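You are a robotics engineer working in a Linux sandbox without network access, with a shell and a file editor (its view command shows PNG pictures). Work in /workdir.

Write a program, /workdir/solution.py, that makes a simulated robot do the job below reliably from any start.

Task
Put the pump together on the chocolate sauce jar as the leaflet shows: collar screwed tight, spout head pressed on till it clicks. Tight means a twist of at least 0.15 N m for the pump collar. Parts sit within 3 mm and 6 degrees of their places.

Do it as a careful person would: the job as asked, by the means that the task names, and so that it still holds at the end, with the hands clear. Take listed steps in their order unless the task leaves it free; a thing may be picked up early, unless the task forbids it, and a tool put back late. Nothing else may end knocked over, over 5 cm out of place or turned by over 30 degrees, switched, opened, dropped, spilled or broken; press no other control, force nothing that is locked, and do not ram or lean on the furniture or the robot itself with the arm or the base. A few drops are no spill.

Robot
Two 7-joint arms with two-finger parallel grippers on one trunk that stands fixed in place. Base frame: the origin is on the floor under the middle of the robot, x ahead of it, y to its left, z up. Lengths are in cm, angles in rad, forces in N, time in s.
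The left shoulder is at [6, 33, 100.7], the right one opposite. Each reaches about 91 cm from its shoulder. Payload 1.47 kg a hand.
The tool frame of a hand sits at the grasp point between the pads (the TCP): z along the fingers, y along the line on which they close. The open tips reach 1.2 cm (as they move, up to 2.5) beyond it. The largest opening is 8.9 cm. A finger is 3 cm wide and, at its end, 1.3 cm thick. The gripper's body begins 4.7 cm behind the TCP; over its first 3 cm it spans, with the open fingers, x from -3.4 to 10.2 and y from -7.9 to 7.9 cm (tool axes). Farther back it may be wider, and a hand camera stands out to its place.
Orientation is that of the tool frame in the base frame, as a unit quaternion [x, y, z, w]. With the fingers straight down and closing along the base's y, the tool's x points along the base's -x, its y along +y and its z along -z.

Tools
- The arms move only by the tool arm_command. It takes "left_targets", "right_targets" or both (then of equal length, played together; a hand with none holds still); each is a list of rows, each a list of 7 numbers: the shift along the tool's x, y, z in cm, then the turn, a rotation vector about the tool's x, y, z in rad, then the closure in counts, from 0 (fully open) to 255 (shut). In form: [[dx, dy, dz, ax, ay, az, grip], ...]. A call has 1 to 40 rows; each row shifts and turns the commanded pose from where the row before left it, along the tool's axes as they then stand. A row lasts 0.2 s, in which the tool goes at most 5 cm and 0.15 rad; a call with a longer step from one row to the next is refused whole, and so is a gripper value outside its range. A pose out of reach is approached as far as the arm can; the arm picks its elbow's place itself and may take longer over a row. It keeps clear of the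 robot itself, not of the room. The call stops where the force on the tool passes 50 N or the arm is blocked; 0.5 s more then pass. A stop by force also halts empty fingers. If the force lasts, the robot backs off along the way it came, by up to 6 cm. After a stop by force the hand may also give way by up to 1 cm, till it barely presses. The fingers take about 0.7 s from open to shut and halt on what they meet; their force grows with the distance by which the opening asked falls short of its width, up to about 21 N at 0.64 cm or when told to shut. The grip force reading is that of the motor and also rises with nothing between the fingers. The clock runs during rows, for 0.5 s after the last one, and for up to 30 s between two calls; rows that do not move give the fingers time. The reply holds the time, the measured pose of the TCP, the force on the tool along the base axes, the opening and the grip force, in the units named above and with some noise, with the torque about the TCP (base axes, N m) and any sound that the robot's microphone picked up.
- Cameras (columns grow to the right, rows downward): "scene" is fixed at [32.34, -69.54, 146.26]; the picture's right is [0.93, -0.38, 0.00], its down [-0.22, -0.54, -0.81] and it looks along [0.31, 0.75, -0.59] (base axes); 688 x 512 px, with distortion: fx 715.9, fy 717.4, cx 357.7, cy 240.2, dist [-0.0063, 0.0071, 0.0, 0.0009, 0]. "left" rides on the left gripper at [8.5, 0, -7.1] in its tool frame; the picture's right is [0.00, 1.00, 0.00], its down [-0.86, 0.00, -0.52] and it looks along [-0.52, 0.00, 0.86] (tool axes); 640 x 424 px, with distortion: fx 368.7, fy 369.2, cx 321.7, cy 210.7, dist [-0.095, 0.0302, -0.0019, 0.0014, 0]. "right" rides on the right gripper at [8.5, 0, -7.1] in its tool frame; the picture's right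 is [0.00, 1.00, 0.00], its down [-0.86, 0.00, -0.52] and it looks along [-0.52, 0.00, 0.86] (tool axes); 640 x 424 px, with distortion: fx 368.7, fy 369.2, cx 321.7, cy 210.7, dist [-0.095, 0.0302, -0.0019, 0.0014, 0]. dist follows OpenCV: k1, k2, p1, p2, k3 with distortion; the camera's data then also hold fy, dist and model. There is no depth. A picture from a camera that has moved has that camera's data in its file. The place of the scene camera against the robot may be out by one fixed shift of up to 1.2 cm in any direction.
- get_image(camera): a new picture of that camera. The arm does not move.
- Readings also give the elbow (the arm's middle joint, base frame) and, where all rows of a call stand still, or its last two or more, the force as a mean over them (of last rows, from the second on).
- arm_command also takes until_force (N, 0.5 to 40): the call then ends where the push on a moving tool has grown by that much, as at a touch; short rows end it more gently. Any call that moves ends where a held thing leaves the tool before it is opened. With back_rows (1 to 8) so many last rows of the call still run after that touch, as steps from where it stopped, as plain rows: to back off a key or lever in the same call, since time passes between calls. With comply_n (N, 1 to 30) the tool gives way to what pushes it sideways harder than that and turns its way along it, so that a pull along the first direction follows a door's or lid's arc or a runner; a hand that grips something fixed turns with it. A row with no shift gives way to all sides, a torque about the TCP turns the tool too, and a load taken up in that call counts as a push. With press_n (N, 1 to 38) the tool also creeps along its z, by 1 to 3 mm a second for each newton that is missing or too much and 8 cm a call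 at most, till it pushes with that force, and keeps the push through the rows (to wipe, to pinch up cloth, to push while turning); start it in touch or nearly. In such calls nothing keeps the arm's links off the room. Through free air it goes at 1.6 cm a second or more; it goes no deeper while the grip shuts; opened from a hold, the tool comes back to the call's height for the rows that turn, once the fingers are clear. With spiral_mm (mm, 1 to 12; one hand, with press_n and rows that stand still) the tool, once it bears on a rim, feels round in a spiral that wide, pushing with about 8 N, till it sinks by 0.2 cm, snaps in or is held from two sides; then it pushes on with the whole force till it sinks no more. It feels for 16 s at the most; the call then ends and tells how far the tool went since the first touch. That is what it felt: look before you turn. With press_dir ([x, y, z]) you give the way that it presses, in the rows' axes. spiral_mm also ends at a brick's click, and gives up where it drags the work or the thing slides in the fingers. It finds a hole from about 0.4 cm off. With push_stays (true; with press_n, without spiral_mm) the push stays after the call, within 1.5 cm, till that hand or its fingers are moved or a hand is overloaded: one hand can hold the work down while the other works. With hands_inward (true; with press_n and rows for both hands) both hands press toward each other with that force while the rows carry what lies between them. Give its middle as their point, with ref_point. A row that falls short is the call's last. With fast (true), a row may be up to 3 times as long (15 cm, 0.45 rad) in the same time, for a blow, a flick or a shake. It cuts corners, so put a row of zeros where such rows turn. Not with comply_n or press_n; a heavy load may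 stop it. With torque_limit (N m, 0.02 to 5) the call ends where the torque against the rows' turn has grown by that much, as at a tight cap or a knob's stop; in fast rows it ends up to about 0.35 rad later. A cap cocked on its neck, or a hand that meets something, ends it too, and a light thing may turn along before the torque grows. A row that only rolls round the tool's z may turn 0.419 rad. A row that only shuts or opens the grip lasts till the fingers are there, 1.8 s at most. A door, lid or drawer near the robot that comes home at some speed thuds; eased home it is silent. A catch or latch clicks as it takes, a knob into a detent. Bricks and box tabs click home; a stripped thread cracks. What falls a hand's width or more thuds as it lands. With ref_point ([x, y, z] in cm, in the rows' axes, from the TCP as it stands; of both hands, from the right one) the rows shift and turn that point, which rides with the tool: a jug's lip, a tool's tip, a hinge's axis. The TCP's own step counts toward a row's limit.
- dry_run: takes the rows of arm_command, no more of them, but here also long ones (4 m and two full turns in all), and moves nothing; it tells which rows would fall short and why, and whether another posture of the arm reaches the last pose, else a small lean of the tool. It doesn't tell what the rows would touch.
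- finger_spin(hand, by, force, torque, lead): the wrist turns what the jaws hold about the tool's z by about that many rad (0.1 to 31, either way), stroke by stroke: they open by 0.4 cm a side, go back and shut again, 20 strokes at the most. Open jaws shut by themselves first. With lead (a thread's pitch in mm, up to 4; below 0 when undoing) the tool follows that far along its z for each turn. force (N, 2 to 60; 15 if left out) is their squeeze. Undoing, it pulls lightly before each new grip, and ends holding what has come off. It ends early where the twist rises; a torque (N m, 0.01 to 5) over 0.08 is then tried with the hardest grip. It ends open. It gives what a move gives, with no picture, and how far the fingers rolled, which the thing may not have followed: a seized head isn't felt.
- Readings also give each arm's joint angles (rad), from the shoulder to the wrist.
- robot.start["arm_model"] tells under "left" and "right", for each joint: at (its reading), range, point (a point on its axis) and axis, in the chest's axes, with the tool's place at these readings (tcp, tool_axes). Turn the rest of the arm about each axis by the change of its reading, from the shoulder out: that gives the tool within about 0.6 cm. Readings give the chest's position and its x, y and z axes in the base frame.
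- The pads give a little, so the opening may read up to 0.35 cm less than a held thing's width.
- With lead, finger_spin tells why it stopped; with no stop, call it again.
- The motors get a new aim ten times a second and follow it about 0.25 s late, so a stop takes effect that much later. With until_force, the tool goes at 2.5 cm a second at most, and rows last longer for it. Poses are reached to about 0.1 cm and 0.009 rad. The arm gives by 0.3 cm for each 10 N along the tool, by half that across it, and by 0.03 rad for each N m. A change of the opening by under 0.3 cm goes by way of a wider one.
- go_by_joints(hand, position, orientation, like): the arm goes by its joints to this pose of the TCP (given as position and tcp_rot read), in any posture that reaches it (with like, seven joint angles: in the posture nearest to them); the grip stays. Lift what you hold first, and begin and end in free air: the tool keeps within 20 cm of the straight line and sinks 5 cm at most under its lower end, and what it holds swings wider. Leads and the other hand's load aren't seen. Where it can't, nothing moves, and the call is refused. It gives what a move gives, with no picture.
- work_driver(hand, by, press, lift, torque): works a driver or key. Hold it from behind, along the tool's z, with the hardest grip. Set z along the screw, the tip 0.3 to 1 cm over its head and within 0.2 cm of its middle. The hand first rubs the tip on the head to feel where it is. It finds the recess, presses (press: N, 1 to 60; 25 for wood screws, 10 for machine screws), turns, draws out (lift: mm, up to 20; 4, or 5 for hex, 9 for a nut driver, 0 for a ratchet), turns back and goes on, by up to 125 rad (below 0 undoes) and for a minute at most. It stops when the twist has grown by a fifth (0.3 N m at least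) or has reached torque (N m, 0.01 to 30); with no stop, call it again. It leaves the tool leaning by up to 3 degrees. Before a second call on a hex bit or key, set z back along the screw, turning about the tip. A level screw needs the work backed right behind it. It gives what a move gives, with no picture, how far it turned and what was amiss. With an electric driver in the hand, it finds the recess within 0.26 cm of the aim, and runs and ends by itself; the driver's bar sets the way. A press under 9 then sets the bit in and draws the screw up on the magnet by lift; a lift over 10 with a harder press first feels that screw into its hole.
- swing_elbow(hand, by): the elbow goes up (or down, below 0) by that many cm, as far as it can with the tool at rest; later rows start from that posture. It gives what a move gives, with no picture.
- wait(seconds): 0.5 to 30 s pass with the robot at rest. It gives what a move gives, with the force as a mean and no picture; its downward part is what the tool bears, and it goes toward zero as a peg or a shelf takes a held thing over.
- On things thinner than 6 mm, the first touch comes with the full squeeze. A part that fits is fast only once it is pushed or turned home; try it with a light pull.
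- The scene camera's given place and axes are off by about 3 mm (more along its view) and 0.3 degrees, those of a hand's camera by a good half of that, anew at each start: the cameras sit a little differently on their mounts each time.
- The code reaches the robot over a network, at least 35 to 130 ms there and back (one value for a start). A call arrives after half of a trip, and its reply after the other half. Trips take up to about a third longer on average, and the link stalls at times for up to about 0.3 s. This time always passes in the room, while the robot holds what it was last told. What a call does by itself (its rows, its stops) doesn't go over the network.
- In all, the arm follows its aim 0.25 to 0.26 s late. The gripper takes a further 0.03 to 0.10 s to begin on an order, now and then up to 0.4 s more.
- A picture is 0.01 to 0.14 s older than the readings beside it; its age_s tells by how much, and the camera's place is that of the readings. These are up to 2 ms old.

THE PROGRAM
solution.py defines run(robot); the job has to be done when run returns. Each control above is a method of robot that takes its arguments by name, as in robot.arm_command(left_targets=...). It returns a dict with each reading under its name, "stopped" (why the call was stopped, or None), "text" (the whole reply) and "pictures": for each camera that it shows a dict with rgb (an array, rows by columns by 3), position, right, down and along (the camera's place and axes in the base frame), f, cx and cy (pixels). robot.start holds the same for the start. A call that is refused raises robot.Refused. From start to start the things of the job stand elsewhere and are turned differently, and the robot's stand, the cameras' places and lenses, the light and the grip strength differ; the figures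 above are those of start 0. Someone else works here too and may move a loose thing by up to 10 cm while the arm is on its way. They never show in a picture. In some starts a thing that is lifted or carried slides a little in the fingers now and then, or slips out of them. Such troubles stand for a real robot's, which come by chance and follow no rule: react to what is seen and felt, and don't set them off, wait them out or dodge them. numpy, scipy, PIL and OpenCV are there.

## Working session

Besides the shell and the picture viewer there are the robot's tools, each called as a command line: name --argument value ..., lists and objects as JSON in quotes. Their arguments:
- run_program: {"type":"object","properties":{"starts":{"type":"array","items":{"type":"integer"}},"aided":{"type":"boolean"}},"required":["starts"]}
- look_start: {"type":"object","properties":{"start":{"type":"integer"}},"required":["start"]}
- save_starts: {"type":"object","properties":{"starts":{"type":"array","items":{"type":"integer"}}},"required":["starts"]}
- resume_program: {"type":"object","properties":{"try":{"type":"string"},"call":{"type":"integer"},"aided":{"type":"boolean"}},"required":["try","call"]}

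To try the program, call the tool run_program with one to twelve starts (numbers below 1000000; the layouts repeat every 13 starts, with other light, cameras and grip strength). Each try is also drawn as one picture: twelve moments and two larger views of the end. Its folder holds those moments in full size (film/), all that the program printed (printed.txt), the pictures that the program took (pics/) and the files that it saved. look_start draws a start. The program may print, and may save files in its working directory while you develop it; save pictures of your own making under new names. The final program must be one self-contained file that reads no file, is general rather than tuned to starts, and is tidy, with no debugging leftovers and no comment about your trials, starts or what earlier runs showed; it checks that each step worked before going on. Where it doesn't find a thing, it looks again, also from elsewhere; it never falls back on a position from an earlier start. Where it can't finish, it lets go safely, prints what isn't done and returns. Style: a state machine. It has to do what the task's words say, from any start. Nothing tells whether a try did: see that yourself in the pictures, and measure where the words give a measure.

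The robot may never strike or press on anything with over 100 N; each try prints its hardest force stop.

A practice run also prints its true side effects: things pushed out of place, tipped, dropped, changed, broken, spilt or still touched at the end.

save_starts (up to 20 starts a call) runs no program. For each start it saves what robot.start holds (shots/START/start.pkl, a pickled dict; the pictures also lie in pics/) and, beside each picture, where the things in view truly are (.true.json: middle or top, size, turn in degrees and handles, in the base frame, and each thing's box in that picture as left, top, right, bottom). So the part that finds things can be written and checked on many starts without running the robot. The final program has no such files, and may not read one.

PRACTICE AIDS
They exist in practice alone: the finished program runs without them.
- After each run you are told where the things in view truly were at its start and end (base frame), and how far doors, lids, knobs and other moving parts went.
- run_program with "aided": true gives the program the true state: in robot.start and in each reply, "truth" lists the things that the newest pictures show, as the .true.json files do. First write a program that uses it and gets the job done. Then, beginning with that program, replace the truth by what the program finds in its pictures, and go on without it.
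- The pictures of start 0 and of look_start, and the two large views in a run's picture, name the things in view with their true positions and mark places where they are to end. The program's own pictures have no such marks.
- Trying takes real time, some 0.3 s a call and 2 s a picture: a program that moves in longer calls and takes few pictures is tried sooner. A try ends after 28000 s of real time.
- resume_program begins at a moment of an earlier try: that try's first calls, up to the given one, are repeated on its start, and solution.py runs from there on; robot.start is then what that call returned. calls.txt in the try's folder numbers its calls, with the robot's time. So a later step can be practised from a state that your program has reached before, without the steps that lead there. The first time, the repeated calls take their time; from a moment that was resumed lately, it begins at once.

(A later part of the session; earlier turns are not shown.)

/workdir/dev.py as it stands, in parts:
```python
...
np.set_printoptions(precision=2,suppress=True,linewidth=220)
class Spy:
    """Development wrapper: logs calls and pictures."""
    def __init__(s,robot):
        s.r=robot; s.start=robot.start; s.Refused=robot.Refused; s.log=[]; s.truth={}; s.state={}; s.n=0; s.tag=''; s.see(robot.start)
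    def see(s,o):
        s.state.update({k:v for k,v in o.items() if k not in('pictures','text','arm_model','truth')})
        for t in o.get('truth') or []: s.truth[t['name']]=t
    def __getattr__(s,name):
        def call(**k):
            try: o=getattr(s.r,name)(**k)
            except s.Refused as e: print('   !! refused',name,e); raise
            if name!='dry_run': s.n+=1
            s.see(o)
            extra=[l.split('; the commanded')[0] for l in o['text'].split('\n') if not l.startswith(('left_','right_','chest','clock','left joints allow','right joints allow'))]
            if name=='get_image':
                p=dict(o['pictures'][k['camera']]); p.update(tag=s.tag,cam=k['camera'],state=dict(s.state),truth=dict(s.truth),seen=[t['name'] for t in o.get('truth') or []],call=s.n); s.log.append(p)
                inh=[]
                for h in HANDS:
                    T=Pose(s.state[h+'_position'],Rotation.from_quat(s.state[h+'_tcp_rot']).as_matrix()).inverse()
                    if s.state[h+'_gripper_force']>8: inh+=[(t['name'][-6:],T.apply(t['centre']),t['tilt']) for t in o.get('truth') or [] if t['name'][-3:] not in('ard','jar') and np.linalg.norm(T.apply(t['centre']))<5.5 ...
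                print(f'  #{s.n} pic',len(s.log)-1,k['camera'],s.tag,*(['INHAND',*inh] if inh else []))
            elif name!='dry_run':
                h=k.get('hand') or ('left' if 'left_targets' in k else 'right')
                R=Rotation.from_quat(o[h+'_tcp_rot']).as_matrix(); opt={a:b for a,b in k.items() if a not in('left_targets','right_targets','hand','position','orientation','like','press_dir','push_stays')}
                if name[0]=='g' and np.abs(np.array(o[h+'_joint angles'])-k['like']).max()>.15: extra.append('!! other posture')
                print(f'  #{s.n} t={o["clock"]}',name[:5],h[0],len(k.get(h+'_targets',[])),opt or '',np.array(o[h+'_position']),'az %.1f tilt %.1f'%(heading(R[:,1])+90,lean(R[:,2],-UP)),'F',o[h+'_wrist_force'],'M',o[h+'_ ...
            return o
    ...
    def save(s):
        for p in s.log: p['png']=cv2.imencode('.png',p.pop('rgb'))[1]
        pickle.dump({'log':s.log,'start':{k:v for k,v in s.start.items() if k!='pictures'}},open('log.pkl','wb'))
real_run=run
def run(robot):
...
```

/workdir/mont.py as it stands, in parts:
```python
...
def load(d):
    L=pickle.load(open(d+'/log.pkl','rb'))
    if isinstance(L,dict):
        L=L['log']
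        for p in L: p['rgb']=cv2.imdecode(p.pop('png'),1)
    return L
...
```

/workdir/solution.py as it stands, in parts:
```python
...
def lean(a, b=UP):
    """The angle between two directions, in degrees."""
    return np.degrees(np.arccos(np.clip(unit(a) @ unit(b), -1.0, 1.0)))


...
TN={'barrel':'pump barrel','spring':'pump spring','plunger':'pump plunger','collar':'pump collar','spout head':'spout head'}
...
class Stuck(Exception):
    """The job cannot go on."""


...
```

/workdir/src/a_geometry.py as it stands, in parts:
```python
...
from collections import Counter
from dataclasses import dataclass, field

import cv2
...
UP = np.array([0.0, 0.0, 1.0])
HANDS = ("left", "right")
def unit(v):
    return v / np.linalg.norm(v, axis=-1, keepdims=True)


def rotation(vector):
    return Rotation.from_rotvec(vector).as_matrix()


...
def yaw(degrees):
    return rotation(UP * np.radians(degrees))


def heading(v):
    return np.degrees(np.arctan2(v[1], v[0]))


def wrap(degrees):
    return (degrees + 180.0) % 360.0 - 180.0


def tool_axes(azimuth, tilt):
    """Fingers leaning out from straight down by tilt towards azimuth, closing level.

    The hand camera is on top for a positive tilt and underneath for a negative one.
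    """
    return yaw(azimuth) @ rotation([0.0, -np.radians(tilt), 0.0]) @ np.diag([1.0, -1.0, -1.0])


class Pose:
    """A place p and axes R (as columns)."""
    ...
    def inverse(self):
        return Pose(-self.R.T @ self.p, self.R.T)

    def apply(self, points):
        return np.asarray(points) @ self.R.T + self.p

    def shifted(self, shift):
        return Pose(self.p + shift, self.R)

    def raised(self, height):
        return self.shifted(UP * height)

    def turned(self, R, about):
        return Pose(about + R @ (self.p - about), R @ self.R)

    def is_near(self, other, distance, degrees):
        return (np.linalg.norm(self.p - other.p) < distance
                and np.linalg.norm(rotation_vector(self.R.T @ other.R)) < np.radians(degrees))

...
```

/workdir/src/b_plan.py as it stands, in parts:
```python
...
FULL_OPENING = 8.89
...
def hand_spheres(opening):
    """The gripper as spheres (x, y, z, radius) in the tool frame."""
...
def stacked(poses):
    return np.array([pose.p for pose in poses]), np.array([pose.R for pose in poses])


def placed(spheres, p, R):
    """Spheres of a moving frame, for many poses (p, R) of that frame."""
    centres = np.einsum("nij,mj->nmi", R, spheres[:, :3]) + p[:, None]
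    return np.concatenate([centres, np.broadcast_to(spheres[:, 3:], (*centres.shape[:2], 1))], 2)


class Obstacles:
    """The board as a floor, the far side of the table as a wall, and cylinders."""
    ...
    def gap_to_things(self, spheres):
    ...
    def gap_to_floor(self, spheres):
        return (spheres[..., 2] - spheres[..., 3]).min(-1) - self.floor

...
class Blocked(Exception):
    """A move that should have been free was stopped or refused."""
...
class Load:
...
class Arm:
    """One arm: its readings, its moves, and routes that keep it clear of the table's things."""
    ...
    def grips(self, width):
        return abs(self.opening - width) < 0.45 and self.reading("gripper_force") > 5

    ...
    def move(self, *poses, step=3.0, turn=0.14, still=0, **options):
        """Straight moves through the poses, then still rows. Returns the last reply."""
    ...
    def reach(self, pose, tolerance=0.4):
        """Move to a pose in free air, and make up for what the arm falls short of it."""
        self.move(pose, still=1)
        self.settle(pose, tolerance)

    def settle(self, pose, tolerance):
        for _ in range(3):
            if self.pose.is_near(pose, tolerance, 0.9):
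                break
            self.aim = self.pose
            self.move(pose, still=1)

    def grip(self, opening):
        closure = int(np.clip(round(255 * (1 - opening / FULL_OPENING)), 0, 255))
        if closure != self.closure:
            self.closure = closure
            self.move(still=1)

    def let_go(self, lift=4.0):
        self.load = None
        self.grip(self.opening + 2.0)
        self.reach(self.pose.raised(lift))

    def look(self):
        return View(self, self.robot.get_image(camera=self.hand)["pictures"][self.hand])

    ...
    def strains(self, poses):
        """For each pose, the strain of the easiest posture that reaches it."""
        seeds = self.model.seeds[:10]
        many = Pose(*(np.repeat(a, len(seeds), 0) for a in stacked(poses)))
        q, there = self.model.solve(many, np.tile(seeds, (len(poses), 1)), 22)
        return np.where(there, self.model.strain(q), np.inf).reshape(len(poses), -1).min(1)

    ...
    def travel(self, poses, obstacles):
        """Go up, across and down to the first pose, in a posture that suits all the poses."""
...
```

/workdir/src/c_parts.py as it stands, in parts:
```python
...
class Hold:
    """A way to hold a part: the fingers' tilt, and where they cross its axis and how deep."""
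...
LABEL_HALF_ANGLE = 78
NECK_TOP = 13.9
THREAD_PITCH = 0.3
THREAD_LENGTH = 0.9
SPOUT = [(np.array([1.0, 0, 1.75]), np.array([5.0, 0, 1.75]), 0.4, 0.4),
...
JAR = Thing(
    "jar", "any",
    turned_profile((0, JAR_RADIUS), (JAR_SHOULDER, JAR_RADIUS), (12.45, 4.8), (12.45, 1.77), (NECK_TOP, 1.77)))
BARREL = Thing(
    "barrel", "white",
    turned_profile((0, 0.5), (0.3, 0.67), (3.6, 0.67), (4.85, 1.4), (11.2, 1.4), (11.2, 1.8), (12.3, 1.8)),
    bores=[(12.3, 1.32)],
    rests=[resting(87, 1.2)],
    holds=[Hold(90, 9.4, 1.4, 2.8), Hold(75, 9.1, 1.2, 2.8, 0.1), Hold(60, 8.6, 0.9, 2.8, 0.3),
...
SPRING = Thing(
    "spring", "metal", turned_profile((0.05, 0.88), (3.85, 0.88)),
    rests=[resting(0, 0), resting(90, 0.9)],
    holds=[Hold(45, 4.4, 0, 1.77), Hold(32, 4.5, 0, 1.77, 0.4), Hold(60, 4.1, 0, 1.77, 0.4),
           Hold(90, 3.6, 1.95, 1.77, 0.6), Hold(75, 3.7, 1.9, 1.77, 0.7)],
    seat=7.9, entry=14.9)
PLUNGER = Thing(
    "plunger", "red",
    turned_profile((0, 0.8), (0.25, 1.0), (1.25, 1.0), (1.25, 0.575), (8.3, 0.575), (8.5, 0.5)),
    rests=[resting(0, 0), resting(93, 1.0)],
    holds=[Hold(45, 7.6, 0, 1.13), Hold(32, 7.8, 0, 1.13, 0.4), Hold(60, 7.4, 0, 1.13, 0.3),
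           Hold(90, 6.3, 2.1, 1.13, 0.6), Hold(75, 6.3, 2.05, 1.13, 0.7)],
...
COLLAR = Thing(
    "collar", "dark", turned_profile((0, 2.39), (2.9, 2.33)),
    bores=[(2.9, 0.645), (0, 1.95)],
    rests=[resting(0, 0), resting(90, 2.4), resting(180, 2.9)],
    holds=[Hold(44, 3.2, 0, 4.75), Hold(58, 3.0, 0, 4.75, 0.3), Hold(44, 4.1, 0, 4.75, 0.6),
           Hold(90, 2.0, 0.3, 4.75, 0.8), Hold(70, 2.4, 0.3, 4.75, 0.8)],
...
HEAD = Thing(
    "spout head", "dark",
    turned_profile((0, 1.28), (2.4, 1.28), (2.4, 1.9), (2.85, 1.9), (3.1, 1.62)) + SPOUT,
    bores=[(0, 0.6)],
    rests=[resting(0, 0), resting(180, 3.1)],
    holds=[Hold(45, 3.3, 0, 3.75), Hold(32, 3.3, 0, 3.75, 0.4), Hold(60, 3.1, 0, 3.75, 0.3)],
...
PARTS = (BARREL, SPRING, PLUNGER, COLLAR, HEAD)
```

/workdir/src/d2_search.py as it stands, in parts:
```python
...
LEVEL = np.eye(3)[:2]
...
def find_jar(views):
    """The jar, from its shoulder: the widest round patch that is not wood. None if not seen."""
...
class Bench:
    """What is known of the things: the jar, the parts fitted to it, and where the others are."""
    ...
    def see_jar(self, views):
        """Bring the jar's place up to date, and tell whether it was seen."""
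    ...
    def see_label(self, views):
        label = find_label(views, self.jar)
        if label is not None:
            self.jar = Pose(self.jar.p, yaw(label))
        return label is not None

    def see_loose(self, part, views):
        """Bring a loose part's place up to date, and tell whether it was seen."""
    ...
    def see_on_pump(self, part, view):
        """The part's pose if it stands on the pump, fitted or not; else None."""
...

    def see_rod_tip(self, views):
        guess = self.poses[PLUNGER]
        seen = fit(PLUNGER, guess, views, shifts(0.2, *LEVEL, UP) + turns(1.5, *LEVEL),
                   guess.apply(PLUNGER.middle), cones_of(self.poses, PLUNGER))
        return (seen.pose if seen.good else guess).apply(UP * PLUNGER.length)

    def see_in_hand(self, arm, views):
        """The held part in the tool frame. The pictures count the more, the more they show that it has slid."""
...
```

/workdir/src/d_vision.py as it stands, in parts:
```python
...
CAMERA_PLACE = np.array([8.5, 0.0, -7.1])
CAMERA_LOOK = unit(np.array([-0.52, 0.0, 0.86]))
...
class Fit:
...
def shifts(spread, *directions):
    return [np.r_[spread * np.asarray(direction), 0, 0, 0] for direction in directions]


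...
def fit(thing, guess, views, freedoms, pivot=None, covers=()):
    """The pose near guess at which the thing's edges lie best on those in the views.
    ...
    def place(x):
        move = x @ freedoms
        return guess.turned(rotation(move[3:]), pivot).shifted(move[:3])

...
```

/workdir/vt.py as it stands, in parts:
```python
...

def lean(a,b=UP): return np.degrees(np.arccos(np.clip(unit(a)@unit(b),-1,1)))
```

```bash
cd /workdir; cat > src/e_job.py <<'EOF'


# ---------------------------------------------------------------------------
# Choosing how to take a part
# ---------------------------------------------------------------------------


@dataclass
class Grasp:
    cost: float
    hold: Hold
    azimuth: float
    opening: float
    arm: Arm = None

    def tool(self, part_pose):
        return part_pose @ self.hold.tool(self.azimuth)


def spout_passes(azimuth):
    """Whether the spout passes between fingers that lean this many degrees away from its heading."""
    return not 30 < abs(wrap(azimuth)) < 135


def facing(arm, bench):
    return heading(bench.jar.p - arm.model.shoulder)


def placements(arm, bench, held):
    """(Cost, turn) for the ways in which the arm can hold the part upright over the pump, the best first."""
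    offsets = np.arange(-60, 61, 15)
    turns = facing(arm, bench) - held.inverse().azimuth + offsets
    costs = np.abs(offsets) / 150 + arm.strains(
        [Pose(bench.jar.p + UP * bench.part.entry, yaw(turn)) @ held.inverse() for turn in turns])
    if bench.part is HEAD:
        costs += np.abs(wrap(turns - heading(bench.jar.R[:, 0]))) / 100
    return [(costs[i], turns[i]) for i in costs.argsort() if np.isfinite(costs[i])]


def clear_grasps(bench, holds):
    """The grasps for which the hand can come straight down on the part where it is."""
    part = bench.part
    pose, obstacles = bench.places[part], bench.obstacles(part)
    azimuths = [azimuth for azimuth in range(0, 360, 10) if part is not HEAD or spout_passes(azimuth)]
    best = {}
    for hold in holds:
        p, R = stacked([pose @ hold.tool(azimuth) for azimuth in azimuths])
        for slack, extra in ((2.2, 0.0), (1.1, 0.5)):
            opened, shut = hand_spheres(hold.width + slack), hand_spheres(hold.width)
            floor = np.minimum(*(obstacles.gap_to_floor(placed(hand, p, R)) for hand in (opened, shut)))
            gap = np.min([obstacles.gap_to_things(placed(opened, p + UP * up, R)) for up in (0, 2, 4, 7, 10)], 0)
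            cost = hold.cost + extra + np.maximum(0, 1.8 - gap) + 2 * np.maximum(0, 0.4 - floor)
            for i in np.flatnonzero((floor > 0.12) & (gap > 0.3)):
                if (hold, i) not in best or cost[i] < best[hold, i].cost:
                    best[hold, i] = Grasp(cost[i], hold, azimuths[i], hold.width + slack)
    return list(best.values())


def fitting_grasps(arms, bench, failures):
    """The grasps in which an arm can both take the part and fit it, the best first."""
    pose = bench.places[bench.part]
    options, grasps = clear_grasps(bench, bench.part.holds), []
    tools = [option.tool(pose) for option in options]
    for arm in arms if options else ():
        fitting = {}
        for option, tool, strain in zip(options, tools, arm.strains(tools)):
            kind = option.hold.tilt, option.azimuth if bench.part is HEAD else 0
            if np.isfinite(strain) and kind not in fitting:
                fitting[kind] = min(placements(arm, bench, option.tool(Pose(np.zeros(3))).inverse()), default=[np.inf])[0]
            cost = (option.cost + strain + fitting.get(kind, np.inf) + max(0, 12 - arm.side * pose.p[1]) / 40
                    + 2 * sum(tool.is_near(failure, 2, 25) for failure in failures))
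            if np.isfinite(cost):
                grasps.append(replace(option, cost=cost, arm=arm))
    return sorted(grasps, key=lambda grasp: grasp.cost)


# ---------------------------------------------------------------------------
# The job
# ---------------------------------------------------------------------------

SURVEY_SPOTS = ((-16, 19, 0), (-6, 14, -15), (-20, 33, -25))  # left hand's x and y from the jar, and azimuth
FEELING_PATTERN = ((0, 0), (0.22, 0), (-0.22, 0), (0, 0.22), (0, -0.22))
LOOK_HEIGHT = 7.0
TOUCH_FORCE = 4
HOLD_DOWN_FORCE = 14  # keeps the loose jar from turning along with the collar
CLICK_FORCE = 18
TIGHT_TORQUE = 0.22
SPOUT_TOLERANCE = 2.5
MOST_VISITS = 9
COLLAR_TURNING = Hold(43, 3.25, 0, 4.75)


class State(enum.Enum):
    SURVEY = "find the jar and the parts"
    CALIBRATE = "calibrate the cameras on the jar"
    PICK = "take it"
    CARRY = "carry it to the jar"
    ALIGN = "line it up"
    INSERT = "set it in"
    PRESS = "press it on till it clicks"
    CHECK = "see it in its place"
    SCREW = "screw it tight"
    AIM = "turn the spout to the label"
    PUT_BACK = "put it down to take it anew"
    BACK_OFF = "move freely"
    DONE = "finish"


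class Stuck(Exception):
    """The job cannot go on."""


class Job:
    """The state machine. Each state is a method that returns the next state."""

    def __init__(self, robot):
        readings = dict(robot.start)
        self.arms = [Arm(robot, hand, readings) for hand in HANDS]
        self.arms[0].other, self.arms[1].other = self.arms[::-1]
        self.arm = self.arms[0]  # the arm at work
        self.bench = Bench()
        self.visits = Counter()
        self.failures = []  # tool poses of grasps that came to nothing
        self.calibrated = self.tight = False
        self.turn = self.mouth = None  # how the held part is turned over the pump, and where it is to enter

    def run(self):
        state = State.SURVEY
        try:
            while state is not State.DONE:
                state = self.step(state)
        except Stuck as reason:
            missing = ", ".join(part.name for part in PARTS[len(self.bench.fitted):])
            print(f"Not fitted: {missing}. {reason}")
        for action in (self.put_back, *(partial(self.park, arm) for arm in self.arms)):
            try:
                action()
            except (Dropped, Blocked):
                self.back_off()

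    def step(self, state):
        self.visits[state, self.bench.part] += 1
        if self.tries(state) > MOST_VISITS:
            raise Stuck(f"At the {self.bench.part.name}, could not {state.value}.")
        try:
            return getattr(self, state.name.lower())()
        except Dropped:
            return State.CHECK
        except Blocked:
            return State.BACK_OFF

    def tries(self, state):
        return self.visits[state, self.bench.part]

    # -- moving and looking ------------------------------------------------

    @property
    def middle(self):
        """The jar's foot; until the jar is found, a point at table height in front of the robot."""
        return self.bench.jar.p if self.bench.jar else self.arm.model.shoulder * [1, 0, 1] + [66, 0, -26]

    def go(self, arm, *poses):
        unknown = Obstacles(self.middle[2] + 12, self.middle[0] + 18, [])
        return arm.travel(list(poses), self.bench.obstacles() if self.bench.jar else unknown)

    def park(self, arm):
        pose = Pose([42, arm.side * 42, self.middle[2] + 32], tool_axes(0, 30))
        if not arm.pose.is_near(pose, 2, 10):
            self.go(arm, pose)

    def view_of_pump(self, arm, azimuth, tilt, height, distance):
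        """A picture centred on the pump's axis at that height, or None if the arm cannot get there."""
        R = tool_axes(azimuth, tilt)
        if not self.go(arm, Pose(self.middle + UP * height - R @ (CAMERA_PLACE + CAMERA_LOOK * distance), R)):
            return None
        arm.grip(FULL_OPENING)
        return arm.look()

    def inspect(self, tilt, height, outward, attempt):
        """A picture that shows the jar, from another side with each attempt, or None."""
        sides = [(arm, turn) for turn in (outward, outward + 20, -20) for arm in (self.arm, self.arm.other)]
        for arm, turn in sides[(attempt - 1) % len(sides):]:
            self.park(arm.other)
            view = self.view_of_pump(arm, facing(arm, self.bench) - arm.side * turn, tilt, height, 24)
            if view and self.bench.see_jar([view]):
                return view
        return None

    def views_from_above(self, x, y, azimuth):
        views, waiting = [], [arm for arm in self.arms if not arm.load]
        for arm in waiting * 2:
            pose = Pose(self.middle + [x, arm.side * y, 31], tool_axes(arm.side * azimuth, 40))
            if arm in waiting and self.go(arm, pose):
                waiting.remove(arm)
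                arm.grip(FULL_OPENING)
                views.append(arm.look())
            elif arm in waiting:
                self.park(arm.other)
        return views

    def holding(self, height, place):
        """The tool pose that holds the part upright over that place, that high above the jar's foot."""
        return Pose([*place[:2], self.bench.floor + height], yaw(self.turn)) @ self.arm.load.held.inverse()

    @property
    def held_height(self):
        return (self.arm.pose @ self.arm.load.held).p[2] - self.bench.floor

    # -- states ------------------------------------------------------------

    def survey(self):
        """Look over the board, from one spot after another until everything is found."""
        bench, views, seen = self.bench, [], False
        if self.arm.load:
            self.park(self.arm)
        loose = [part for part in (BARREL, COLLAR, HEAD, PLUNGER, SPRING)
                 if part not in bench.fitted and not (self.arm.load and part is bench.part)]
        for spot in np.roll(SURVEY_SPOTS, 1 - self.tries(State.SURVEY), 0):
            views += self.views_from_above(*spot)
            bench.jar = bench.jar or find_jar(views)
            seen = bench.jar and bench.see_jar(views)
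            if seen:
                bench.see_label(views)
                loose = [part for part in loose if not bench.see_loose(part, views)]
                if not loose:
                    break
        if not seen:
            return State.SURVEY
        if not self.calibrated:
            return State.CALIBRATE
        return State.CARRY if self.arm.load else State.CHECK if bench.part in loose else State.PICK

    def calibrate(self):
        bench, fits = self.bench, []
        for arm in self.arms[::-1]:
            self.park(arm.other)
            views = [self.view_of_pump(arm, facing(arm, bench) + turn, tilt, NECK_TOP, 21)
                     for turn, tilt in ((-35, 45), (35, 45), (0, 75))]
            good = [one for view in views if view
                    if (one := fit(JAR, bench.jar, [view], shifts(0.5, *LEVEL, UP))).good]
            if len(good) < 2:
                return State.SURVEY
            fits += good
        floor = bench.floor
        bench.jar = calibrate(bench.jar, fits, self.arms)
        bench.places = {part: pose.raised(bench.floor - floor) for part, pose in bench.places.items()}
        self.calibrated = True
        return State.PICK

    def pick(self):
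        bench, part = self.bench, self.bench.part
        if part not in bench.places:
            return State.SURVEY
        expected = bench.places[part]
        for grasp in fitting_grasps(self.arms, bench, self.failures)[:12]:
            self.park(grasp.arm.other)
            grasp.arm.grip(grasp.opening)
            if self.go(grasp.arm, grasp.tool(expected).raised(LOOK_HEIGHT), grasp.tool(expected)):
                break
        else:
            return State.SURVEY
        arm = self.arm = grasp.arm
        if not bench.see_loose(part, [arm.look()]):
            return State.SURVEY
        pose = bench.places[part]
        if not pose.is_near(expected, 1.2, 12):
            return State.PICK

        tool = grasp.tool(pose)
        arm.reach(tool.raised(LOOK_HEIGHT - 1))
        if not arm.move(tool, step=1.0, until_force=TOUCH_FORCE + 1)["stopped"]:
            arm.settle(tool, 0.2)
            arm.grip(0)
        if arm.closure < 255 or not arm.grips(grasp.hold.width):
            self.failures.append(tool)
            arm.grip(grasp.opening)
            arm.reach(tool.raised(LOOK_HEIGHT))
            return State.SURVEY
        held = arm.pose.inverse() @ bench.places.pop(part)
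        held = held.turned(rotation(np.cross(held.axis, held.axis * [1, 0, 1])), np.zeros(3))
        arm.load = Load(part, Pose(held.p * [1, 0, 1], held.R), arm.opening, arm.pose)
        arm.move(arm.aim.raised(4.5), step=1.0)
        return State.CARRY

    def carry(self):
        """Bring the part to a spot from which its hand's camera sees the pump."""
        arm, bench, entry = self.arm, self.bench, self.bench.part.entry
        jar = bench.jar.p
        for _, self.turn in placements(arm, bench, arm.load.held):
            over = self.holding(entry + 2.5, jar)
            aside = over.shifted(yaw(over.azimuth) @ [-5.5, 3.5 * arm.side, 1.5])
            if self.go(arm, aside, over, self.holding(entry - 4, jar)):
                return State.ALIGN
            self.park(arm.other)
        return State.PUT_BACK

    def align(self):
        """Measure the pump's mouth and the held part with both cameras, a quarter turn apart."""
        arm, bench, part = self.arm, self.bench, self.bench.part
        aside = arm.look()
        bench.see_jar([aside])
        jar = bench.jar.p
        over = self.holding(part.entry + 1.2, jar)
        if np.linalg.norm(over.p - arm.pose.p) > 10:
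            return State.CARRY
        arm.move(over.raised(1.3), over, still=1)
        across = []
        for turn in (90, 70, 50, 110):
            if view := self.view_of_pump(arm.other, over.azimuth + arm.side * turn, 88, part.entry, 25):
                across.append(view)
                break
        if not bench.see_jar([aside, *across]):
            return State.SURVEY
        if np.linalg.norm(bench.jar.p - jar) > 1.0:
            return State.CARRY
        arm.load.held = bench.see_in_hand(arm, [arm.look(), *across])
        self.mouth = bench.see_rod_tip([aside, *across]) if PLUNGER in bench.fitted else bench.jar.p
        return State.INSERT

    def lower(self, place, start, enough, goal):
        """Lower the part from start to goal, feeling round the place if it stops before it is low enough."""
        arm = self.arm
        for offset in FEELING_PATTERN:
            spot = place + yaw(arm.aim.azimuth) @ [*offset, 0]
            arm.reach(self.holding(start, spot), 0.12)
            arm.move(self.holding(goal, spot), step=0.3, until_force=TOUCH_FORCE)
            if self.held_height < enough:
                return True
            arm.move(arm.aim.raised(start - self.held_height), step=0.8)
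        return False

    def insert(self):
        arm, bench, part = self.arm, self.bench, self.bench.part
        start, jar = part.entry + 0.7, bench.jar.p
        if part is HEAD:
            if self.lower(self.mouth, start, part.entry - 0.3, part.seat):
                return State.PRESS
        elif part is COLLAR:
            if (self.lower(self.mouth, start, part.entry - 3.4, part.entry - 4)
                    and self.lower(jar, FLANGE_TOP + 0.6, NECK_TOP, part.seat)):
                arm.let_go()
                return State.CHECK
        else:
            heights = np.arange(part.entry, part.seat - 0.4, -0.1)
            hand = placed(hand_spheres(arm.opening), *stacked([self.holding(height, jar) for height in heights]))
            lowest = heights[bench.obstacles().gap(hand) > 0.35].min()
            if self.lower(jar, start, min(lowest + 0.8, part.entry - 0.5), lowest):
                arm.let_go()
                return State.CHECK
        return self.withdraw()

    def withdraw(self):
        """Lift the part off the pump, to line it up again or, every third time, to take it anew."""
        arm = self.arm
        arm.move(arm.aim.raised(self.bench.part.entry + 2.5 - self.held_height), step=1.0)
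        return State.CARRY if self.tries(State.INSERT) % 3 else State.PUT_BACK

    def press(self):
        arm = self.arm
        reply = arm.move(still=12, press_n=CLICK_FORCE, press_dir=(arm.pose.R.T @ -UP).tolist())
        if "snap" not in reply["text"]:
            before = arm.pose
            if not arm.move(before.raised(3.0), step=0.3, until_force=TOUCH_FORCE)["stopped"]:
                return self.withdraw()
            arm.move(before, step=0.5, until_force=TOUCH_FORCE)
        arm.let_go()
        return State.CHECK

    def check(self):
        """See whether the part is on the pump, and how well it sits."""
        bench, part = self.bench, self.bench.part
        bench.places.pop(part, None)
        attempt = self.tries(State.CHECK)
        if part is SPRING:
            view = self.inspect(35, FLANGE_TOP - 3, 0, attempt)
            if not (view and bench.see_spring_in_barrel(view)):
                return State.SURVEY
            bench.fitted.append(part)
            return State.PICK
        view = self.inspect(75, 14, 35 if part is HEAD else 0, attempt)
        pose = view and bench.see_on_pump(part, view)
        if not pose:
            return State.SURVEY
        proud = pose.p[2] - bench.floor - part.seat
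        if part is COLLAR and proud < THREAD_LENGTH + 0.5 and (proud > 0.3 or not self.tight):
            bench.places[part] = pose
            return State.SCREW
        if proud > 0.4:
            bench.places[part] = pose
            return State.PICK
        if part is HEAD:
            bench.places[part] = pose
            return State.AIM if bench.see_label([view]) else State.CHECK
        bench.fitted.append(part)
        return State.PICK

    def around(self, hold, height, azimuth):
        """The tool pose for a hold on a part that stands on the pump at that height."""
        return self.bench.jar.raised(height).shifted(0) @ Pose(np.zeros(3), self.bench.jar.R.T) @ hold.tool(azimuth)

    def approach(self, arm, hold, height, start, end):
        """Bring the open hand round the part on the pump, able to turn it from start to end."""
        sweep = [self.around(hold, height, azimuth) for azimuth in np.linspace(start, end, 3)]
        self.park(arm.other)
        arm.grip(hold.width + 1.9)
        if not self.go(arm, sweep[0].raised(LOOK_HEIGHT), *sweep):
            return False
        self.arm = arm
        if arm.move(sweep[0], step=1.0, until_force=TOUCH_FORCE + 1)["stopped"]:
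            raise Blocked("the fingers met the pump")
        return True

    def close_on(self, hold, height, azimuth):
        self.arm.settle(self.around(hold, height, azimuth), 0.2)
        self.arm.grip(0)
        if not self.arm.grips(hold.width):
            raise Blocked("the part is not between the fingers")

    def screw(self):
        """Turn the collar down by strokes: briskly while the thread runs free, then slowly, holding the jar down."""
        bench, hold = self.bench, COLLAR_TURNING
        height = bench.places[COLLAR].p[2] - bench.floor
        free = THREAD_LENGTH / THREAD_PITCH * 360 - 80 if height > COLLAR.seat + 0.6 else 0
        if not any(self.approach(arm, hold, height, facing(arm, bench) + 45, facing(arm, bench) - 45)
                   for arm in (self.arm, self.arm.other)):
            return State.CHECK
        arm, start, stops = self.arm, facing(self.arm, bench) + 45, 0
        for stroke in range(26):
            arm.grip(hold.width + 1.9)
            arm.move(self.around(hold, height, start), still=1)
            if stroke % 3 == 0:
                bench.see_jar([arm.look()])
            self.close_on(hold, height, start)
            if free > 5:
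                turn = min(free, 90)
                reply = arm.move(self.around(hold, height - turn / 360 * THREAD_PITCH, start - turn),
                                 turn=0.1, torque_limit=0.13)
                free = 0 if reply["stopped"] else free - turn
            else:
                press = {"press_n": HOLD_DOWN_FORCE, "press_dir": (arm.pose.R.T @ -UP).tolist()}
                arm.move(still=5, push_stays=True, **press)
                turn, pace = (12, 0.012) if stops else (68, 0.03)
                reply = arm.move(arm.aim.turned(yaw(-turn), arm.aim.p), turn=pace, torque_limit=TIGHT_TORQUE, **press)
                stops = stops + 1 if reply["stopped"] else 0
            height = max(COLLAR.seat, height - wrap(start - arm.pose.azimuth) / 360 * THREAD_PITCH)
            self.tight = stops == 2
            if self.tight:
                break
        arm.let_go(LOOK_HEIGHT)
        return State.CHECK

    def aim(self):
        """Turn the head on the pump by one stroke, unless its spout points to the label's middle."""
        bench, hold = self.bench, HEAD.holds[0]
        view = self.inspect(38, HEAD.seat, 0, 1)
        pose = view and bench.see_on_pump(HEAD, view)
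        if not pose:
            return State.CHECK
        bench.places[HEAD] = pose
        spout = heading(pose.R[:, 0])
        error = wrap(heading(bench.jar.R[:, 0]) - spout)
        if abs(error) < SPOUT_TOLERANCE:
            bench.fitted.append(HEAD)
            return State.DONE
        strokes = [(abs(start + error - end) + (abs(start - ahead) + abs(end - ahead)) / 8 + 6 * (arm is not self.arm),
                    arm, start, end)
                   for arm in self.arms for ahead in [facing(arm, bench)]
                   for start in ahead + np.arange(-60, 61, 5) if spout_passes(start - spout)
                   for end in [np.clip(start + error, ahead - 60, ahead + 60)] if end != start]
        for _, arm, start, end in sorted(strokes, key=lambda stroke: stroke[0])[:20]:
            if self.approach(arm, hold, HEAD.seat, start, end):
                self.close_on(hold, HEAD.seat, start)
                arm.move(self.around(hold, HEAD.seat, end), turn=0.1, still=1, torque_limit=0.12)
                arm.let_go()
                break
        return State.AIM

    def put_back(self):
        """Set a held part down where it was taken; failing a route, where it is."""
        arm = self.arm
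        if arm.load:
            self.failures.append(arm.load.taken_at)
            self.park(arm.other)
            self.go(arm, arm.load.taken_at.raised(4.5), arm.load.taken_at)
            arm.move(arm.aim.raised(arm.load.taken_at.p[2] - arm.aim.p[2] - 0.3), step=0.5, until_force=TOUCH_FORCE)
            arm.let_go()
        return State.SURVEY

    def back_off(self):
        """After a move was stopped: open a hand that has no load, and lift the hands clear."""
        for arm in self.arms:
            with suppress(Dropped, Blocked):
                if arm.closure == 255 and not arm.load:
                    arm.grip(arm.opening + 2.0)
                arm.move(arm.aim.raised(np.clip(self.middle[2] + 28 - arm.aim.p[2], 0.5, 6.0)), until_force=15)
        return State.CARRY if self.arm.load else State.CHECK if self.calibrated else State.SURVEY


def run(robot):
    Job(robot).run()
EOF
python3 - <<'EOF'
p='/workdir/src/a_geometry.py'; s=open(p).read()
s=s.replace("from dataclasses import dataclass, field\n","from contextlib import suppress\nfrom dataclasses import dataclass, field, replace\nfrom functools import partial\n")
open(p,'w').write(s)
p='/workdir/src/c_parts.py'; s=open(p).read()
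s=s.replace("NECK_TOP = 13.9\n","NECK_TOP = 13.9\nFLANGE_TOP = 14.9\n").replace("entry=14.9","entry=FLANGE_TOP")
open(p,'w').write(s)
p='/workdir/src/e_job.py'; s=open(p).read()
s=s.replace("return self.bench.jar.raised(height).shifted(0) @ Pose(np.zeros(3), self.bench.jar.R.T) @ hold.tool(azimuth)","return hold.tool(azimuth).shifted(self.bench.jar.p + UP * height)")
open(p,'w').write(s)
p='/workdir/src/d2_search.py'; s=open(p).read()
s=s.replace('''    def see_rod_tip(''','''    def see_spring_in_barrel(self, view):
        return True

    def see_rod_tip(''')
open(p,'w').write(s)
EOF
cat > build.sh <<'EOF'
cd /workdir
F="src/a_geometry.py src/b_plan.py src/c_parts.py src/d_vision.py src/d2_search.py src/e_job.py"
if [ "$1" = final ]; then cat $F > solution.py; else cat $F dev.py $1 > solution.py; fi
python3 -m py_compile solution.py; python3 -m pyflakes solution.py 2>/dev/null | head
EOF
python3 - <<'EOF'
p='/workdir/dev.py'; s=open(p).read()
s=s.replace("class Spy:","def lean(a,b=UP): return np.degrees(np.arccos(np.clip(unit(a)@unit(b),-1,1)))\nclass Spy:")
a=s.index('real_run=run')
s=s[:a]+'''TN={'jar':'chocolate sauce jar','barrel':'pump barrel','spring':'pump spring','plunger':'pump plunger','collar':'pump collar','spout head':'spout head'}
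SPY=None; PATH=[]
def versus(thing,pose):
    t=SPY.truth.get(TN[thing.name])
    if not t or pose is None: return ''
    c=pose.apply([2.2 if thing is HEAD else 0,0,2 if thing is SPRING else thing.length/2])
    return 'ERR %s tilt %.0f/%s yaw %.0f/%.0f'%(c-t['centre'],lean(pose.axis),t['tilt'],heading(pose.R[:,0]),wrap(t['yaw']-90))
def watch(cls,name,report):
    f=getattr(cls,name)
    def g(self,*a,**k):
        t=time.process_time(); o=f(self,*a,**k); print('  >',name,*report(self,o,*a),'cpu %.1f'%(time.process_time()-t)); return o
    setattr(cls,name,g)
watch(Bench,'see_jar',lambda b,o,*a:(o,b.jar.p,versus(JAR,b.jar)))
watch(Bench,'see_label',lambda b,o,*a:(o,'%.1f'%heading(b.jar.R[:,0]),versus(JAR,b.jar)))
watch(Bench,'see_loose',lambda b,o,p,v:(p.name,o,b.places[p].p if o else '',versus(p,b.places.get(p))))
watch(Bench,'see_on_pump',lambda b,o,p,v:(p.name,o and 'proud %.2f'%(o.p[2]-b.floor-p.seat),versus(p,o)))
watch(Bench,'see_spring_in_barrel',lambda b,o,*a:(o,))
watch(Bench,'see_rod_tip',lambda b,o,*a:(o-b.jar.p,))
watch(Bench,'see_in_hand',lambda b,o,arm,v:('change',(arm.pose@o).p-(arm.pose@arm.load.held).p,versus(arm.load.part,arm.pose@o)))
watch(Job,'lower',lambda j,o,*a:(o,'%.2f'%j.held_height,a[1:]))
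_go=Job.go
def go(self,arm,*p):
    o=_go(self,arm,*p)
    if not o: print('   !! no route',arm.hand,p[0].p,'az %.0f'%p[0].azimuth)
    return o
Job.go=go
_step=Job.step
def step(self,state):
    print('STATE',state.name,self.bench.part.name,'call',SPY.n); SPY.tag=state.name.lower(); PATH.append(state.name[:3].lower() if state is not State.PICK else 'PICK'+str(len(self.bench.fitted)))
    return _step(self,state)
Job.step=step
real_run=run
def run(robot):
    global SPY
    import io,contextlib
    SPY=spy=Spy(robot); out=io.StringIO()
    try:
        with contextlib.redirect_stdout(out):
            try: real_run(spy)
            except Exception: print(traceback.format_exc()); print('CRASH')
    finally:
        spy.save(); t=out.getvalue(); open('trace.txt','w').write(t)
        print(' '.join(PATH).replace('car ali ins che','.').replace('car ali ins pre che','.'),*[l[:150] for l in t.split('\\n') if l.startswith(('Not fit','CRASH'))])
'''
open(p,'w').write(s)
EOF
bash build.sh; python3 -c "import pyflakes"
```

```text
Traceback (most recent call last):
  File "<string>", line 1, in <module>
    import pyflakes
ModuleNotFoundError: No module named 'pyflakes'
```

run_program --starts '[14,6]' --aided true

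```text
start 14: the program ran to its end; ended at 656 s after 401 calls; force stops 0; side effects: none; picture: runs/027_start14/film.png
truly, at the start (base frame, cm): pump barrel middle [69.2, 30.6, 76.3], turned -115.0 degrees; pump spring middle [68.4, 19.3, 76.8], turned -32.0 degrees; pump plunger middle [67.5, 15.0, 79.0], turned -90.0 degrees; pump collar middle [61.6, 12.2, 76.2], turned -50.0 degrees; spout head middle [65.7, -25.6, 76.3], turned -11.0 degrees
truly, at the end (base frame, cm): pump plunger middle [74.1, 1.0, 90.9], turned -132.0 degrees; pump collar middle [74.0, 1.0, 88.8], turned -90.0 degrees; spout head middle [71.9, 1.4, 95.5], turned -100.0 degrees
sur cal PICK0 . PICK1 . PICK2 . PICK3 sur PICK3 . scr che PICK4 . aim aim

start 6: the program ran to its end; ended at 611 s after 390 calls; force stops 0; side effects: none; picture: runs/027_start6/film.png
truly, at the start (base frame, cm): pump barrel middle [63.3, 46.8, 76.3], turned -58.0 degrees; pump spring middle [74.8, 36.9, 76.8], turned -3.0 degrees; pump plunger middle [62.5, 30.0, 79.0], turned -90.0 degrees; pump collar middle [77.8, 1.4, 76.2], turned 52.0 degrees; spout head middle [69.8, -7.9, 76.3], turned 90.0 degrees
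truly, at the end (base frame, cm): pump plunger middle [69.3, 16.0, 90.9], turned -39.0 degrees; pump collar middle [69.3, 16.0, 88.8], turned 11.0 degrees; spout head middle [67.1, 16.3, 95.6], turned -98.0 degrees
sur cal PICK0 . PICK1 . PICK2 . PICK3 . scr che PICK4 . aim aim
```

```bash
cd /workdir; grep -h "STATE\|  >\|!!" runs/027_start14/trace.txt | grep -v "other posture" | cut -c1-170 | head -100; awk '/STATE SCREW/,/STATE CHECK/' runs/027_start14/trace.txt | tail -22 | cut -c1-250
```

```text
STATE SURVEY barrel call 0
  > see_jar True [74.54  1.02 74.9 ] ERR [0.04 0.02 0.15] tilt 0/0 yaw 0/-180 cpu 0.2
  > see_label True -179.8 ERR [0.04 0.02 0.15] tilt 0/0 yaw -180/-180 cpu 0.0
  > see_loose barrel True [74.79 27.86 76.1 ] ERR [ 0.   -0.19  0.12] tilt 87/87 yaw 155/155 cpu 0.6
  > see_loose collar True [61.66 12.17 74.9 ] ERR [ 0.06 -0.03  0.15] tilt 0/0 yaw 0/-140 cpu 1.2
  > see_loose spout head True [ 66.19 -23.36  74.9 ] ERR [0.07 0.08 0.15] tilt 0/0 yaw -101/-101 cpu 0.8
  > see_loose plunger True [67.52 14.91 74.9 ] ERR [ 0.02 -0.09  0.15] tilt 0/0 yaw 0/-180 cpu 1.1
  > see_loose spring True [68.46 19.24 74.9 ] ERR [ 0.06 -0.06  0.1 ] tilt 0/0 yaw 0/-122 cpu 0.3
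STATE CALIBRATE barrel call 13
STATE PICK barrel call 56
  > see_loose barrel True [74.67 27.99 76.03] ERR [-0.11 -0.06  0.05] tilt 87/87 yaw 155/155 cpu 0.8
STATE CARRY barrel call 68
STATE ALIGN barrel call 72
  > see_jar False [74.55  0.97 74.83] ERR [ 0.05 -0.03  0.08] tilt 0/0 yaw -180/-180 cpu 0.6
  > see_jar True [74.61  1.   74.83] ERR [ 0.11 -0.    0.08] tilt 0/0 yaw -180/-180 cpu 0.3
  > see_in_hand change [ 0.07 -0.08 -0.07] ERR [ 0.02 -0.03  0.05] tilt 0/1 yaw -25/-24 cpu 1.1
STATE INSERT barrel call 84
  > lower True 3.90 (14.6, np.float64(4.800000000000035), np.float64(4.0000000000000355)) cpu 0.0
STATE CHECK barrel call 88
  > see_jar True [74.56  1.   74.83] ERR [ 0.06 -0.    0.08] tilt 0/0 yaw -180/-180 cpu 0.2
  > see_on_pump barrel proud 0.01 ERR [ 0.07 -0.08 -0.01] tilt 0/0 yaw 0/-24 cpu 0.3
STATE PICK spring call 99
  > see_loose spring True [68.37 19.19 74.83] ERR [-0.03 -0.11  0.03] tilt 0/0 yaw 0/-121 cpu 0.3
STATE CARRY spring call 107
STATE ALIGN spring call 114
  > see_jar True [74.55  0.95 74.83] ERR [ 0.05 -0.05  0.08] tilt 0/0 yaw -180/-180 cpu 0.2
  > see_jar True [74.56  0.95 74.83] ERR [ 0.06 -0.05  0.08] tilt 0/0 yaw -180/-180 cpu 0.4
  > see_in_hand change [-0.    0.01  0.12] ERR [ 0.08 -0.1   0.09] tilt 1/0 yaw 75/-46 cpu 0.4
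STATE INSERT spring call 126
  > lower True 13.69 (15.6, 14.4, np.float64(13.700000000000005)) cpu 0.0
STATE CHECK spring call 130
  > see_jar True [74.54  0.96 74.83] ERR [ 0.04 -0.04  0.08] tilt 0/0 yaw -180/-180 cpu 0.2
  > see_spring_in_barrel True cpu 0.0
STATE PICK plunger call 141
  > see_loose plunger True [67.53 14.88 74.83] ERR [ 0.03 -0.12  0.08] tilt 0/0 yaw 0/-180 cpu 0.5
STATE CARRY plunger call 148
STATE ALIGN plunger call 149
  > see_jar True [74.53  0.97 74.83] ERR [ 0.03 -0.03  0.08] tilt 0/0 yaw -180/-180 cpu 0.2
  > see_jar True [74.54  0.98 74.83] ERR [ 0.04 -0.02  0.08] tilt 0/0 yaw -180/-180 cpu 0.3
  > see_in_hand change [-0. -0.  0.] ERR [-0.01 -0.01  0.03] tilt 0/0 yaw -25/155 cpu 0.4
STATE INSERT plunger call 161
  > lower True 11.88 (15.6, np.float64(12.400000000000013), np.float64(11.600000000000012)) cpu 0.0
STATE CHECK plunger call 165
  > see_jar True [74.54  0.98 74.83] ERR [ 0.04 -0.02  0.08] tilt 0/0 yaw -180/-180 cpu 0.2
  > see_on_pump plunger proud -0.02 ERR [-0.08 -0.05  0.05] tilt 0/0 yaw 0/155 cpu 0.2
STATE PICK collar call 182
  > see_loose collar True [61.61 12.15 74.83] ERR [ 0.01 -0.05  0.08] tilt 0/0 yaw 0/-139 cpu 0.5
STATE SURVEY collar call 194
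  > see_jar True [74.54  1.03 74.83] ERR [0.04 0.03 0.08] tilt 0/0 yaw -180/-180 cpu 0.3
  > see_label True 179.8 ERR [0.04 0.03 0.08] tilt 0/0 yaw 180/-180 cpu 0.0
  > see_loose collar True [64.9   6.87 74.83] ERR [-0.   -0.03  0.08] tilt 0/0 yaw 0/-139 cpu 0.9
  > see_loose spout head True [ 66.14 -23.41  74.83] ERR [0.03 0.03 0.08] tilt 0/0 yaw -101/-101 cpu 0.6
STATE PICK collar call 203
  > see_loose collar True [64.97  6.86 74.83] ERR [ 0.07 -0.04  0.08] tilt 0/0 yaw 0/-139 cpu 0.7
STATE CARRY collar call 211
STATE ALIGN collar call 212
  > see_jar True [74.57  0.95 74.83] ERR [ 0.07 -0.05  0.08] tilt 0/0 yaw 180/-180 cpu 0.2
  > see_jar True [74.57  0.95 74.83] ERR [ 0.07 -0.05  0.08] tilt 0/0 yaw 180/-180 cpu 0.4
  > see_in_hand change [ 0.06 -0.07 -0.08] ERR [ 0.07 -0.07 -0.09] tilt 2/0 yaw -25/-163 cpu 0.7
  > see_rod_tip [ 0.04 -0.07 20.28] cpu 0.2
STATE INSERT collar call 224
  > lower True 16.33 (21.099999999999998, 17.0, 16.4) cpu 0.0
  > lower True 13.43 (15.5, 13.9, 12.55) cpu 0.0
STATE CHECK collar call 230
  > see_jar True [74.53  0.97 74.83] ERR [ 0.03 -0.03  0.08] tilt 0/0 yaw 180/-180 cpu 0.2
  > see_on_pump collar proud 0.88 ERR [ 0.05 -0.    0.01] tilt 0/0 yaw 0/-163 cpu 0.2
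STATE SCREW collar call 248
  > see_jar True [74.52  0.94 74.83] ERR [ 0.02 -0.06  0.08] tilt 0/0 yaw 180/-180 cpu 0.2
  > see_jar True [74.44  0.94 74.83] ERR [ 0.04 -0.06  0.08] tilt 0/0 yaw 180/179 cpu 0.2
  > see_jar True [74.17  1.06 74.83] ERR [-0.03 -0.04  0.08] tilt 0/0 yaw 180/173 cpu 0.3
  > see_jar True [73.93  1.02 74.83] ERR [ 0.03 -0.08  0.08] tilt 0/0 yaw 180/171 cpu 0.2
  > see_jar True [73.84  1.04 74.83] ERR [ 0.04 -0.06  0.08] tilt 0/0 yaw 180/171 cpu 0.2
STATE CHECK collar call 333
  > see_jar True [74.1   1.   74.83] ERR [ 0.1  -0.    0.08] tilt 0/0 yaw 180/170 cpu 0.2
  > see_on_pump collar proud -0.01 ERR [ 0.11 -0.02  0.02] tilt 0/0 yaw 0/-180 cpu 0.1
STATE PICK spout head call 344
  > see_loose spout head True [ 66.24 -23.43  74.83] ERR [0.13 0.01 0.08] tilt 0/0 yaw -101/-101 cpu 1.0
STATE CARRY spout head call 351
STATE ALIGN spout head call 352
  > see_jar True [74.1   0.97 74.83] ERR [ 0.1  -0.03  0.08] tilt 0/0 yaw 180/170 cpu 0.1
  > see_jar True [74.1   0.97 74.83] ERR [ 0.1  -0.03  0.08] tilt 0/0 yaw 180/170 cpu 0.3
  > see_in_hand change [ 0.05 -0.01 -0.03] ERR [ 0.01 -0.07 -0.01] tilt 0/0 yaw 176/176 cpu 0.8
  > see_rod_tip [ 0.05 -0.08 20.38] cpu 0.2
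STATE INSERT spout head call 365
  > lower True 19.78 (21.099999999999998, 20.099999999999998, 19.15) cpu 0.0
STATE PRESS spout head call 367
STATE CHECK spout head call 371
  > see_jar True [74.13  1.02 74.83] ERR [0.13 0.02 0.08] tilt 0/0 yaw 180/170 cpu 0.2
  > see_on_pump spout head proud -0.06 ERR [ 0.07 -0.07  0.06] tilt 0/2 yaw 178/175 cpu 6.8
  > see_label True 169.5 ERR [0.13 0.02 0.08] tilt 0/0 yaw 169/170 cpu 0.0
STATE AIM spout head call 380
  > see_jar True [74.09  0.99 74.83] ERR [ 0.09 -0.01  0.08] tilt 0/0 yaw 169/170 cpu 0.2
  > see_on_pump spout head proud -0.08 ERR [ 0.02 -0.02  0.05] tilt 0/2 yaw 175/175 cpu 5.7
STATE AIM spout head call 389
  > see_jar True [74.09  0.99 74.83] ERR [ 0.09 -0.01  0.08] tilt 0/0 yaw 169/170 cpu 0.2
  > see_on_pump spout head proud -0.10 ERR [ 0.01 -0.03 -0.08] tilt 0/2 yaw 170/170 cpu 6.5
  #314 t=492.6 arm_c l 3  [73.9   1.09 90.86] az 20.0 tilt 42.9 F [0.5, -0.2, 0.3] M [-0.06, -0.04, -0.02] w 6.67 0.1
  #315 pic 35 left screw
  > see_jar True [73.84  1.04 74.83] ERR [ 0.04 -0.06  0.08] tilt 0/0 yaw 180/171 cpu 0.2
  #316 t=494.0 arm_c l 2  [73.88  1.1  90.62] az 20.0 tilt 42.8 F [0.5, 0.0, 0.0] M [0.01, 0.0, -0.03] w 6.67 0.0
  #317 t=495.8 arm_c l 1  [73.88  1.11 90.66] az 20.0 tilt 42.9 F [0.0, 0.1, 0.3] M [-0.01, -0.01, -0.02] w 4.75 24.0
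  #318 t=497.4 arm_c l 5 {'press_n': 14} [73.89  1.1  90.66] az 20.0 tilt 43.2 F [-6.3, 4.4, 12.9] M [0.16, 0.22, -0.02] w 4.75 23.6
  #319 t=506.1 arm_c l 40 {'torque_limit': 0.22, 'press_n': 14} [73.92  1.02 90.58] az -47.7 tilt 43.5 F [-1.5, 1.4, 13.5] M [0.14, 0.08, 0.02] w 4.75 23.9
  #320 t=507.5 arm_c l 1  [73.9   1.02 90.57] az -47.7 tilt 43.5 F [-0.2, 0.1, 0.0] M [-0.02, 0.04, 0.01] w 6.69 0.1
  #321 t=510.2 arm_c l 10  [73.85  0.94 89.73] az 19.4 tilt 43.2 F [-1.0, 0.0, 5.7] M [-0.08, -0.04, -0.05] w 6.72 0.8
  #322 t=511.2 arm_c l 2  [73.83  1.17 90.18] az 20.1 tilt 42.7 F [0.0, -0.6, -0.5] M [0.02, 0.04, 0.02] w 6.69 0.1
  #323 t=512.2 arm_c l 2  [73.88  1.07 90.68] az 20.2 tilt 42.8 F [-0.2, 0.1, -0.3] M [0.02, 0.0, 0.0] w 6.69 0.0
  #324 t=514.0 arm_c l 1  [73.85  1.03 90.7 ] az 20.1 tilt 42.8 F [0.0, -0.1, 0.4] M [-0.05, -0.01, -0.02] w 4.78 23.6
  #325 t=515.6 arm_c l 5 {'press_n': 14} [73.86  1.02 90.69] az 20.2 tilt 43.1 F [-5.9, 3.2, 13.5] M [0.19, 0.22, -0.04] w 4.78 23.7
  #326 t=518.6 arm_c l 40 {'torque_limit': 0.22, 'press_n': 14} [73.94  1.02 90.67] az 4.2 tilt 43.2 F [0.3, 0.2, 0.5] M [-0.06, 0.07, -0.06] w 4.78 23.5 stopped in row 10 (left hand): the torque grew by the amount asked
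  #327 t=519.6 arm_c l 1  [73.94  1.01 90.66] az 4.8 tilt 43.2 F [-0.3, 0.3, 0.2] M [-0.03, 0.05, 0.02] w 6.69 0.1
  #328 t=520.9 arm_c l 3  [73.84  1.06 90.62] az 20.6 tilt 42.9 F [0.2, 0.1, 0.7] M [-0.01, -0.01, 0.0] w 6.69 0.1
  #329 t=522.6 arm_c l 1  [73.84  0.99 90.6 ] az 20.3 tilt 43.0 F [2.6, -2.0, -0.2] M [0.03, 0.02, 0.04] w 4.72 23.4
  #330 t=524.3 arm_c l 5 {'press_n': 14} [73.85  0.99 90.59] az 20.2 tilt 43.5 F [-4.5, 2.3, 13.0] M [0.13, 0.23, -0.03] w 4.68 24.2
  #331 t=527.0 arm_c l 18 {'torque_limit': 0.22, 'press_n': 14} [73.89  1.03 90.53] az 17.2 tilt 43.5 F [0.6, -0.4, 0.8] M [0.02, 0.05, 0.01] w 4.63 22.9 stopped in row 6 (left hand): the torque grew by the amount asked
  #332 t=528.4 arm_c l 1  [73.89  1.03 90.52] az 17.2 tilt 43.5 F [1.1, -0.7, -0.6] M [-0.03, 0.03, -0.02] w 6.6 0.0
  #333 t=529.9 arm_c l 4  [73.95  1.1  97.5 ] az 17.2 tilt 43.5 F [0.4, -1.0, -0.4] M [0.02, -0.03, 0.0] w 6.6 0.1
STATE CHECK collar call 333
```

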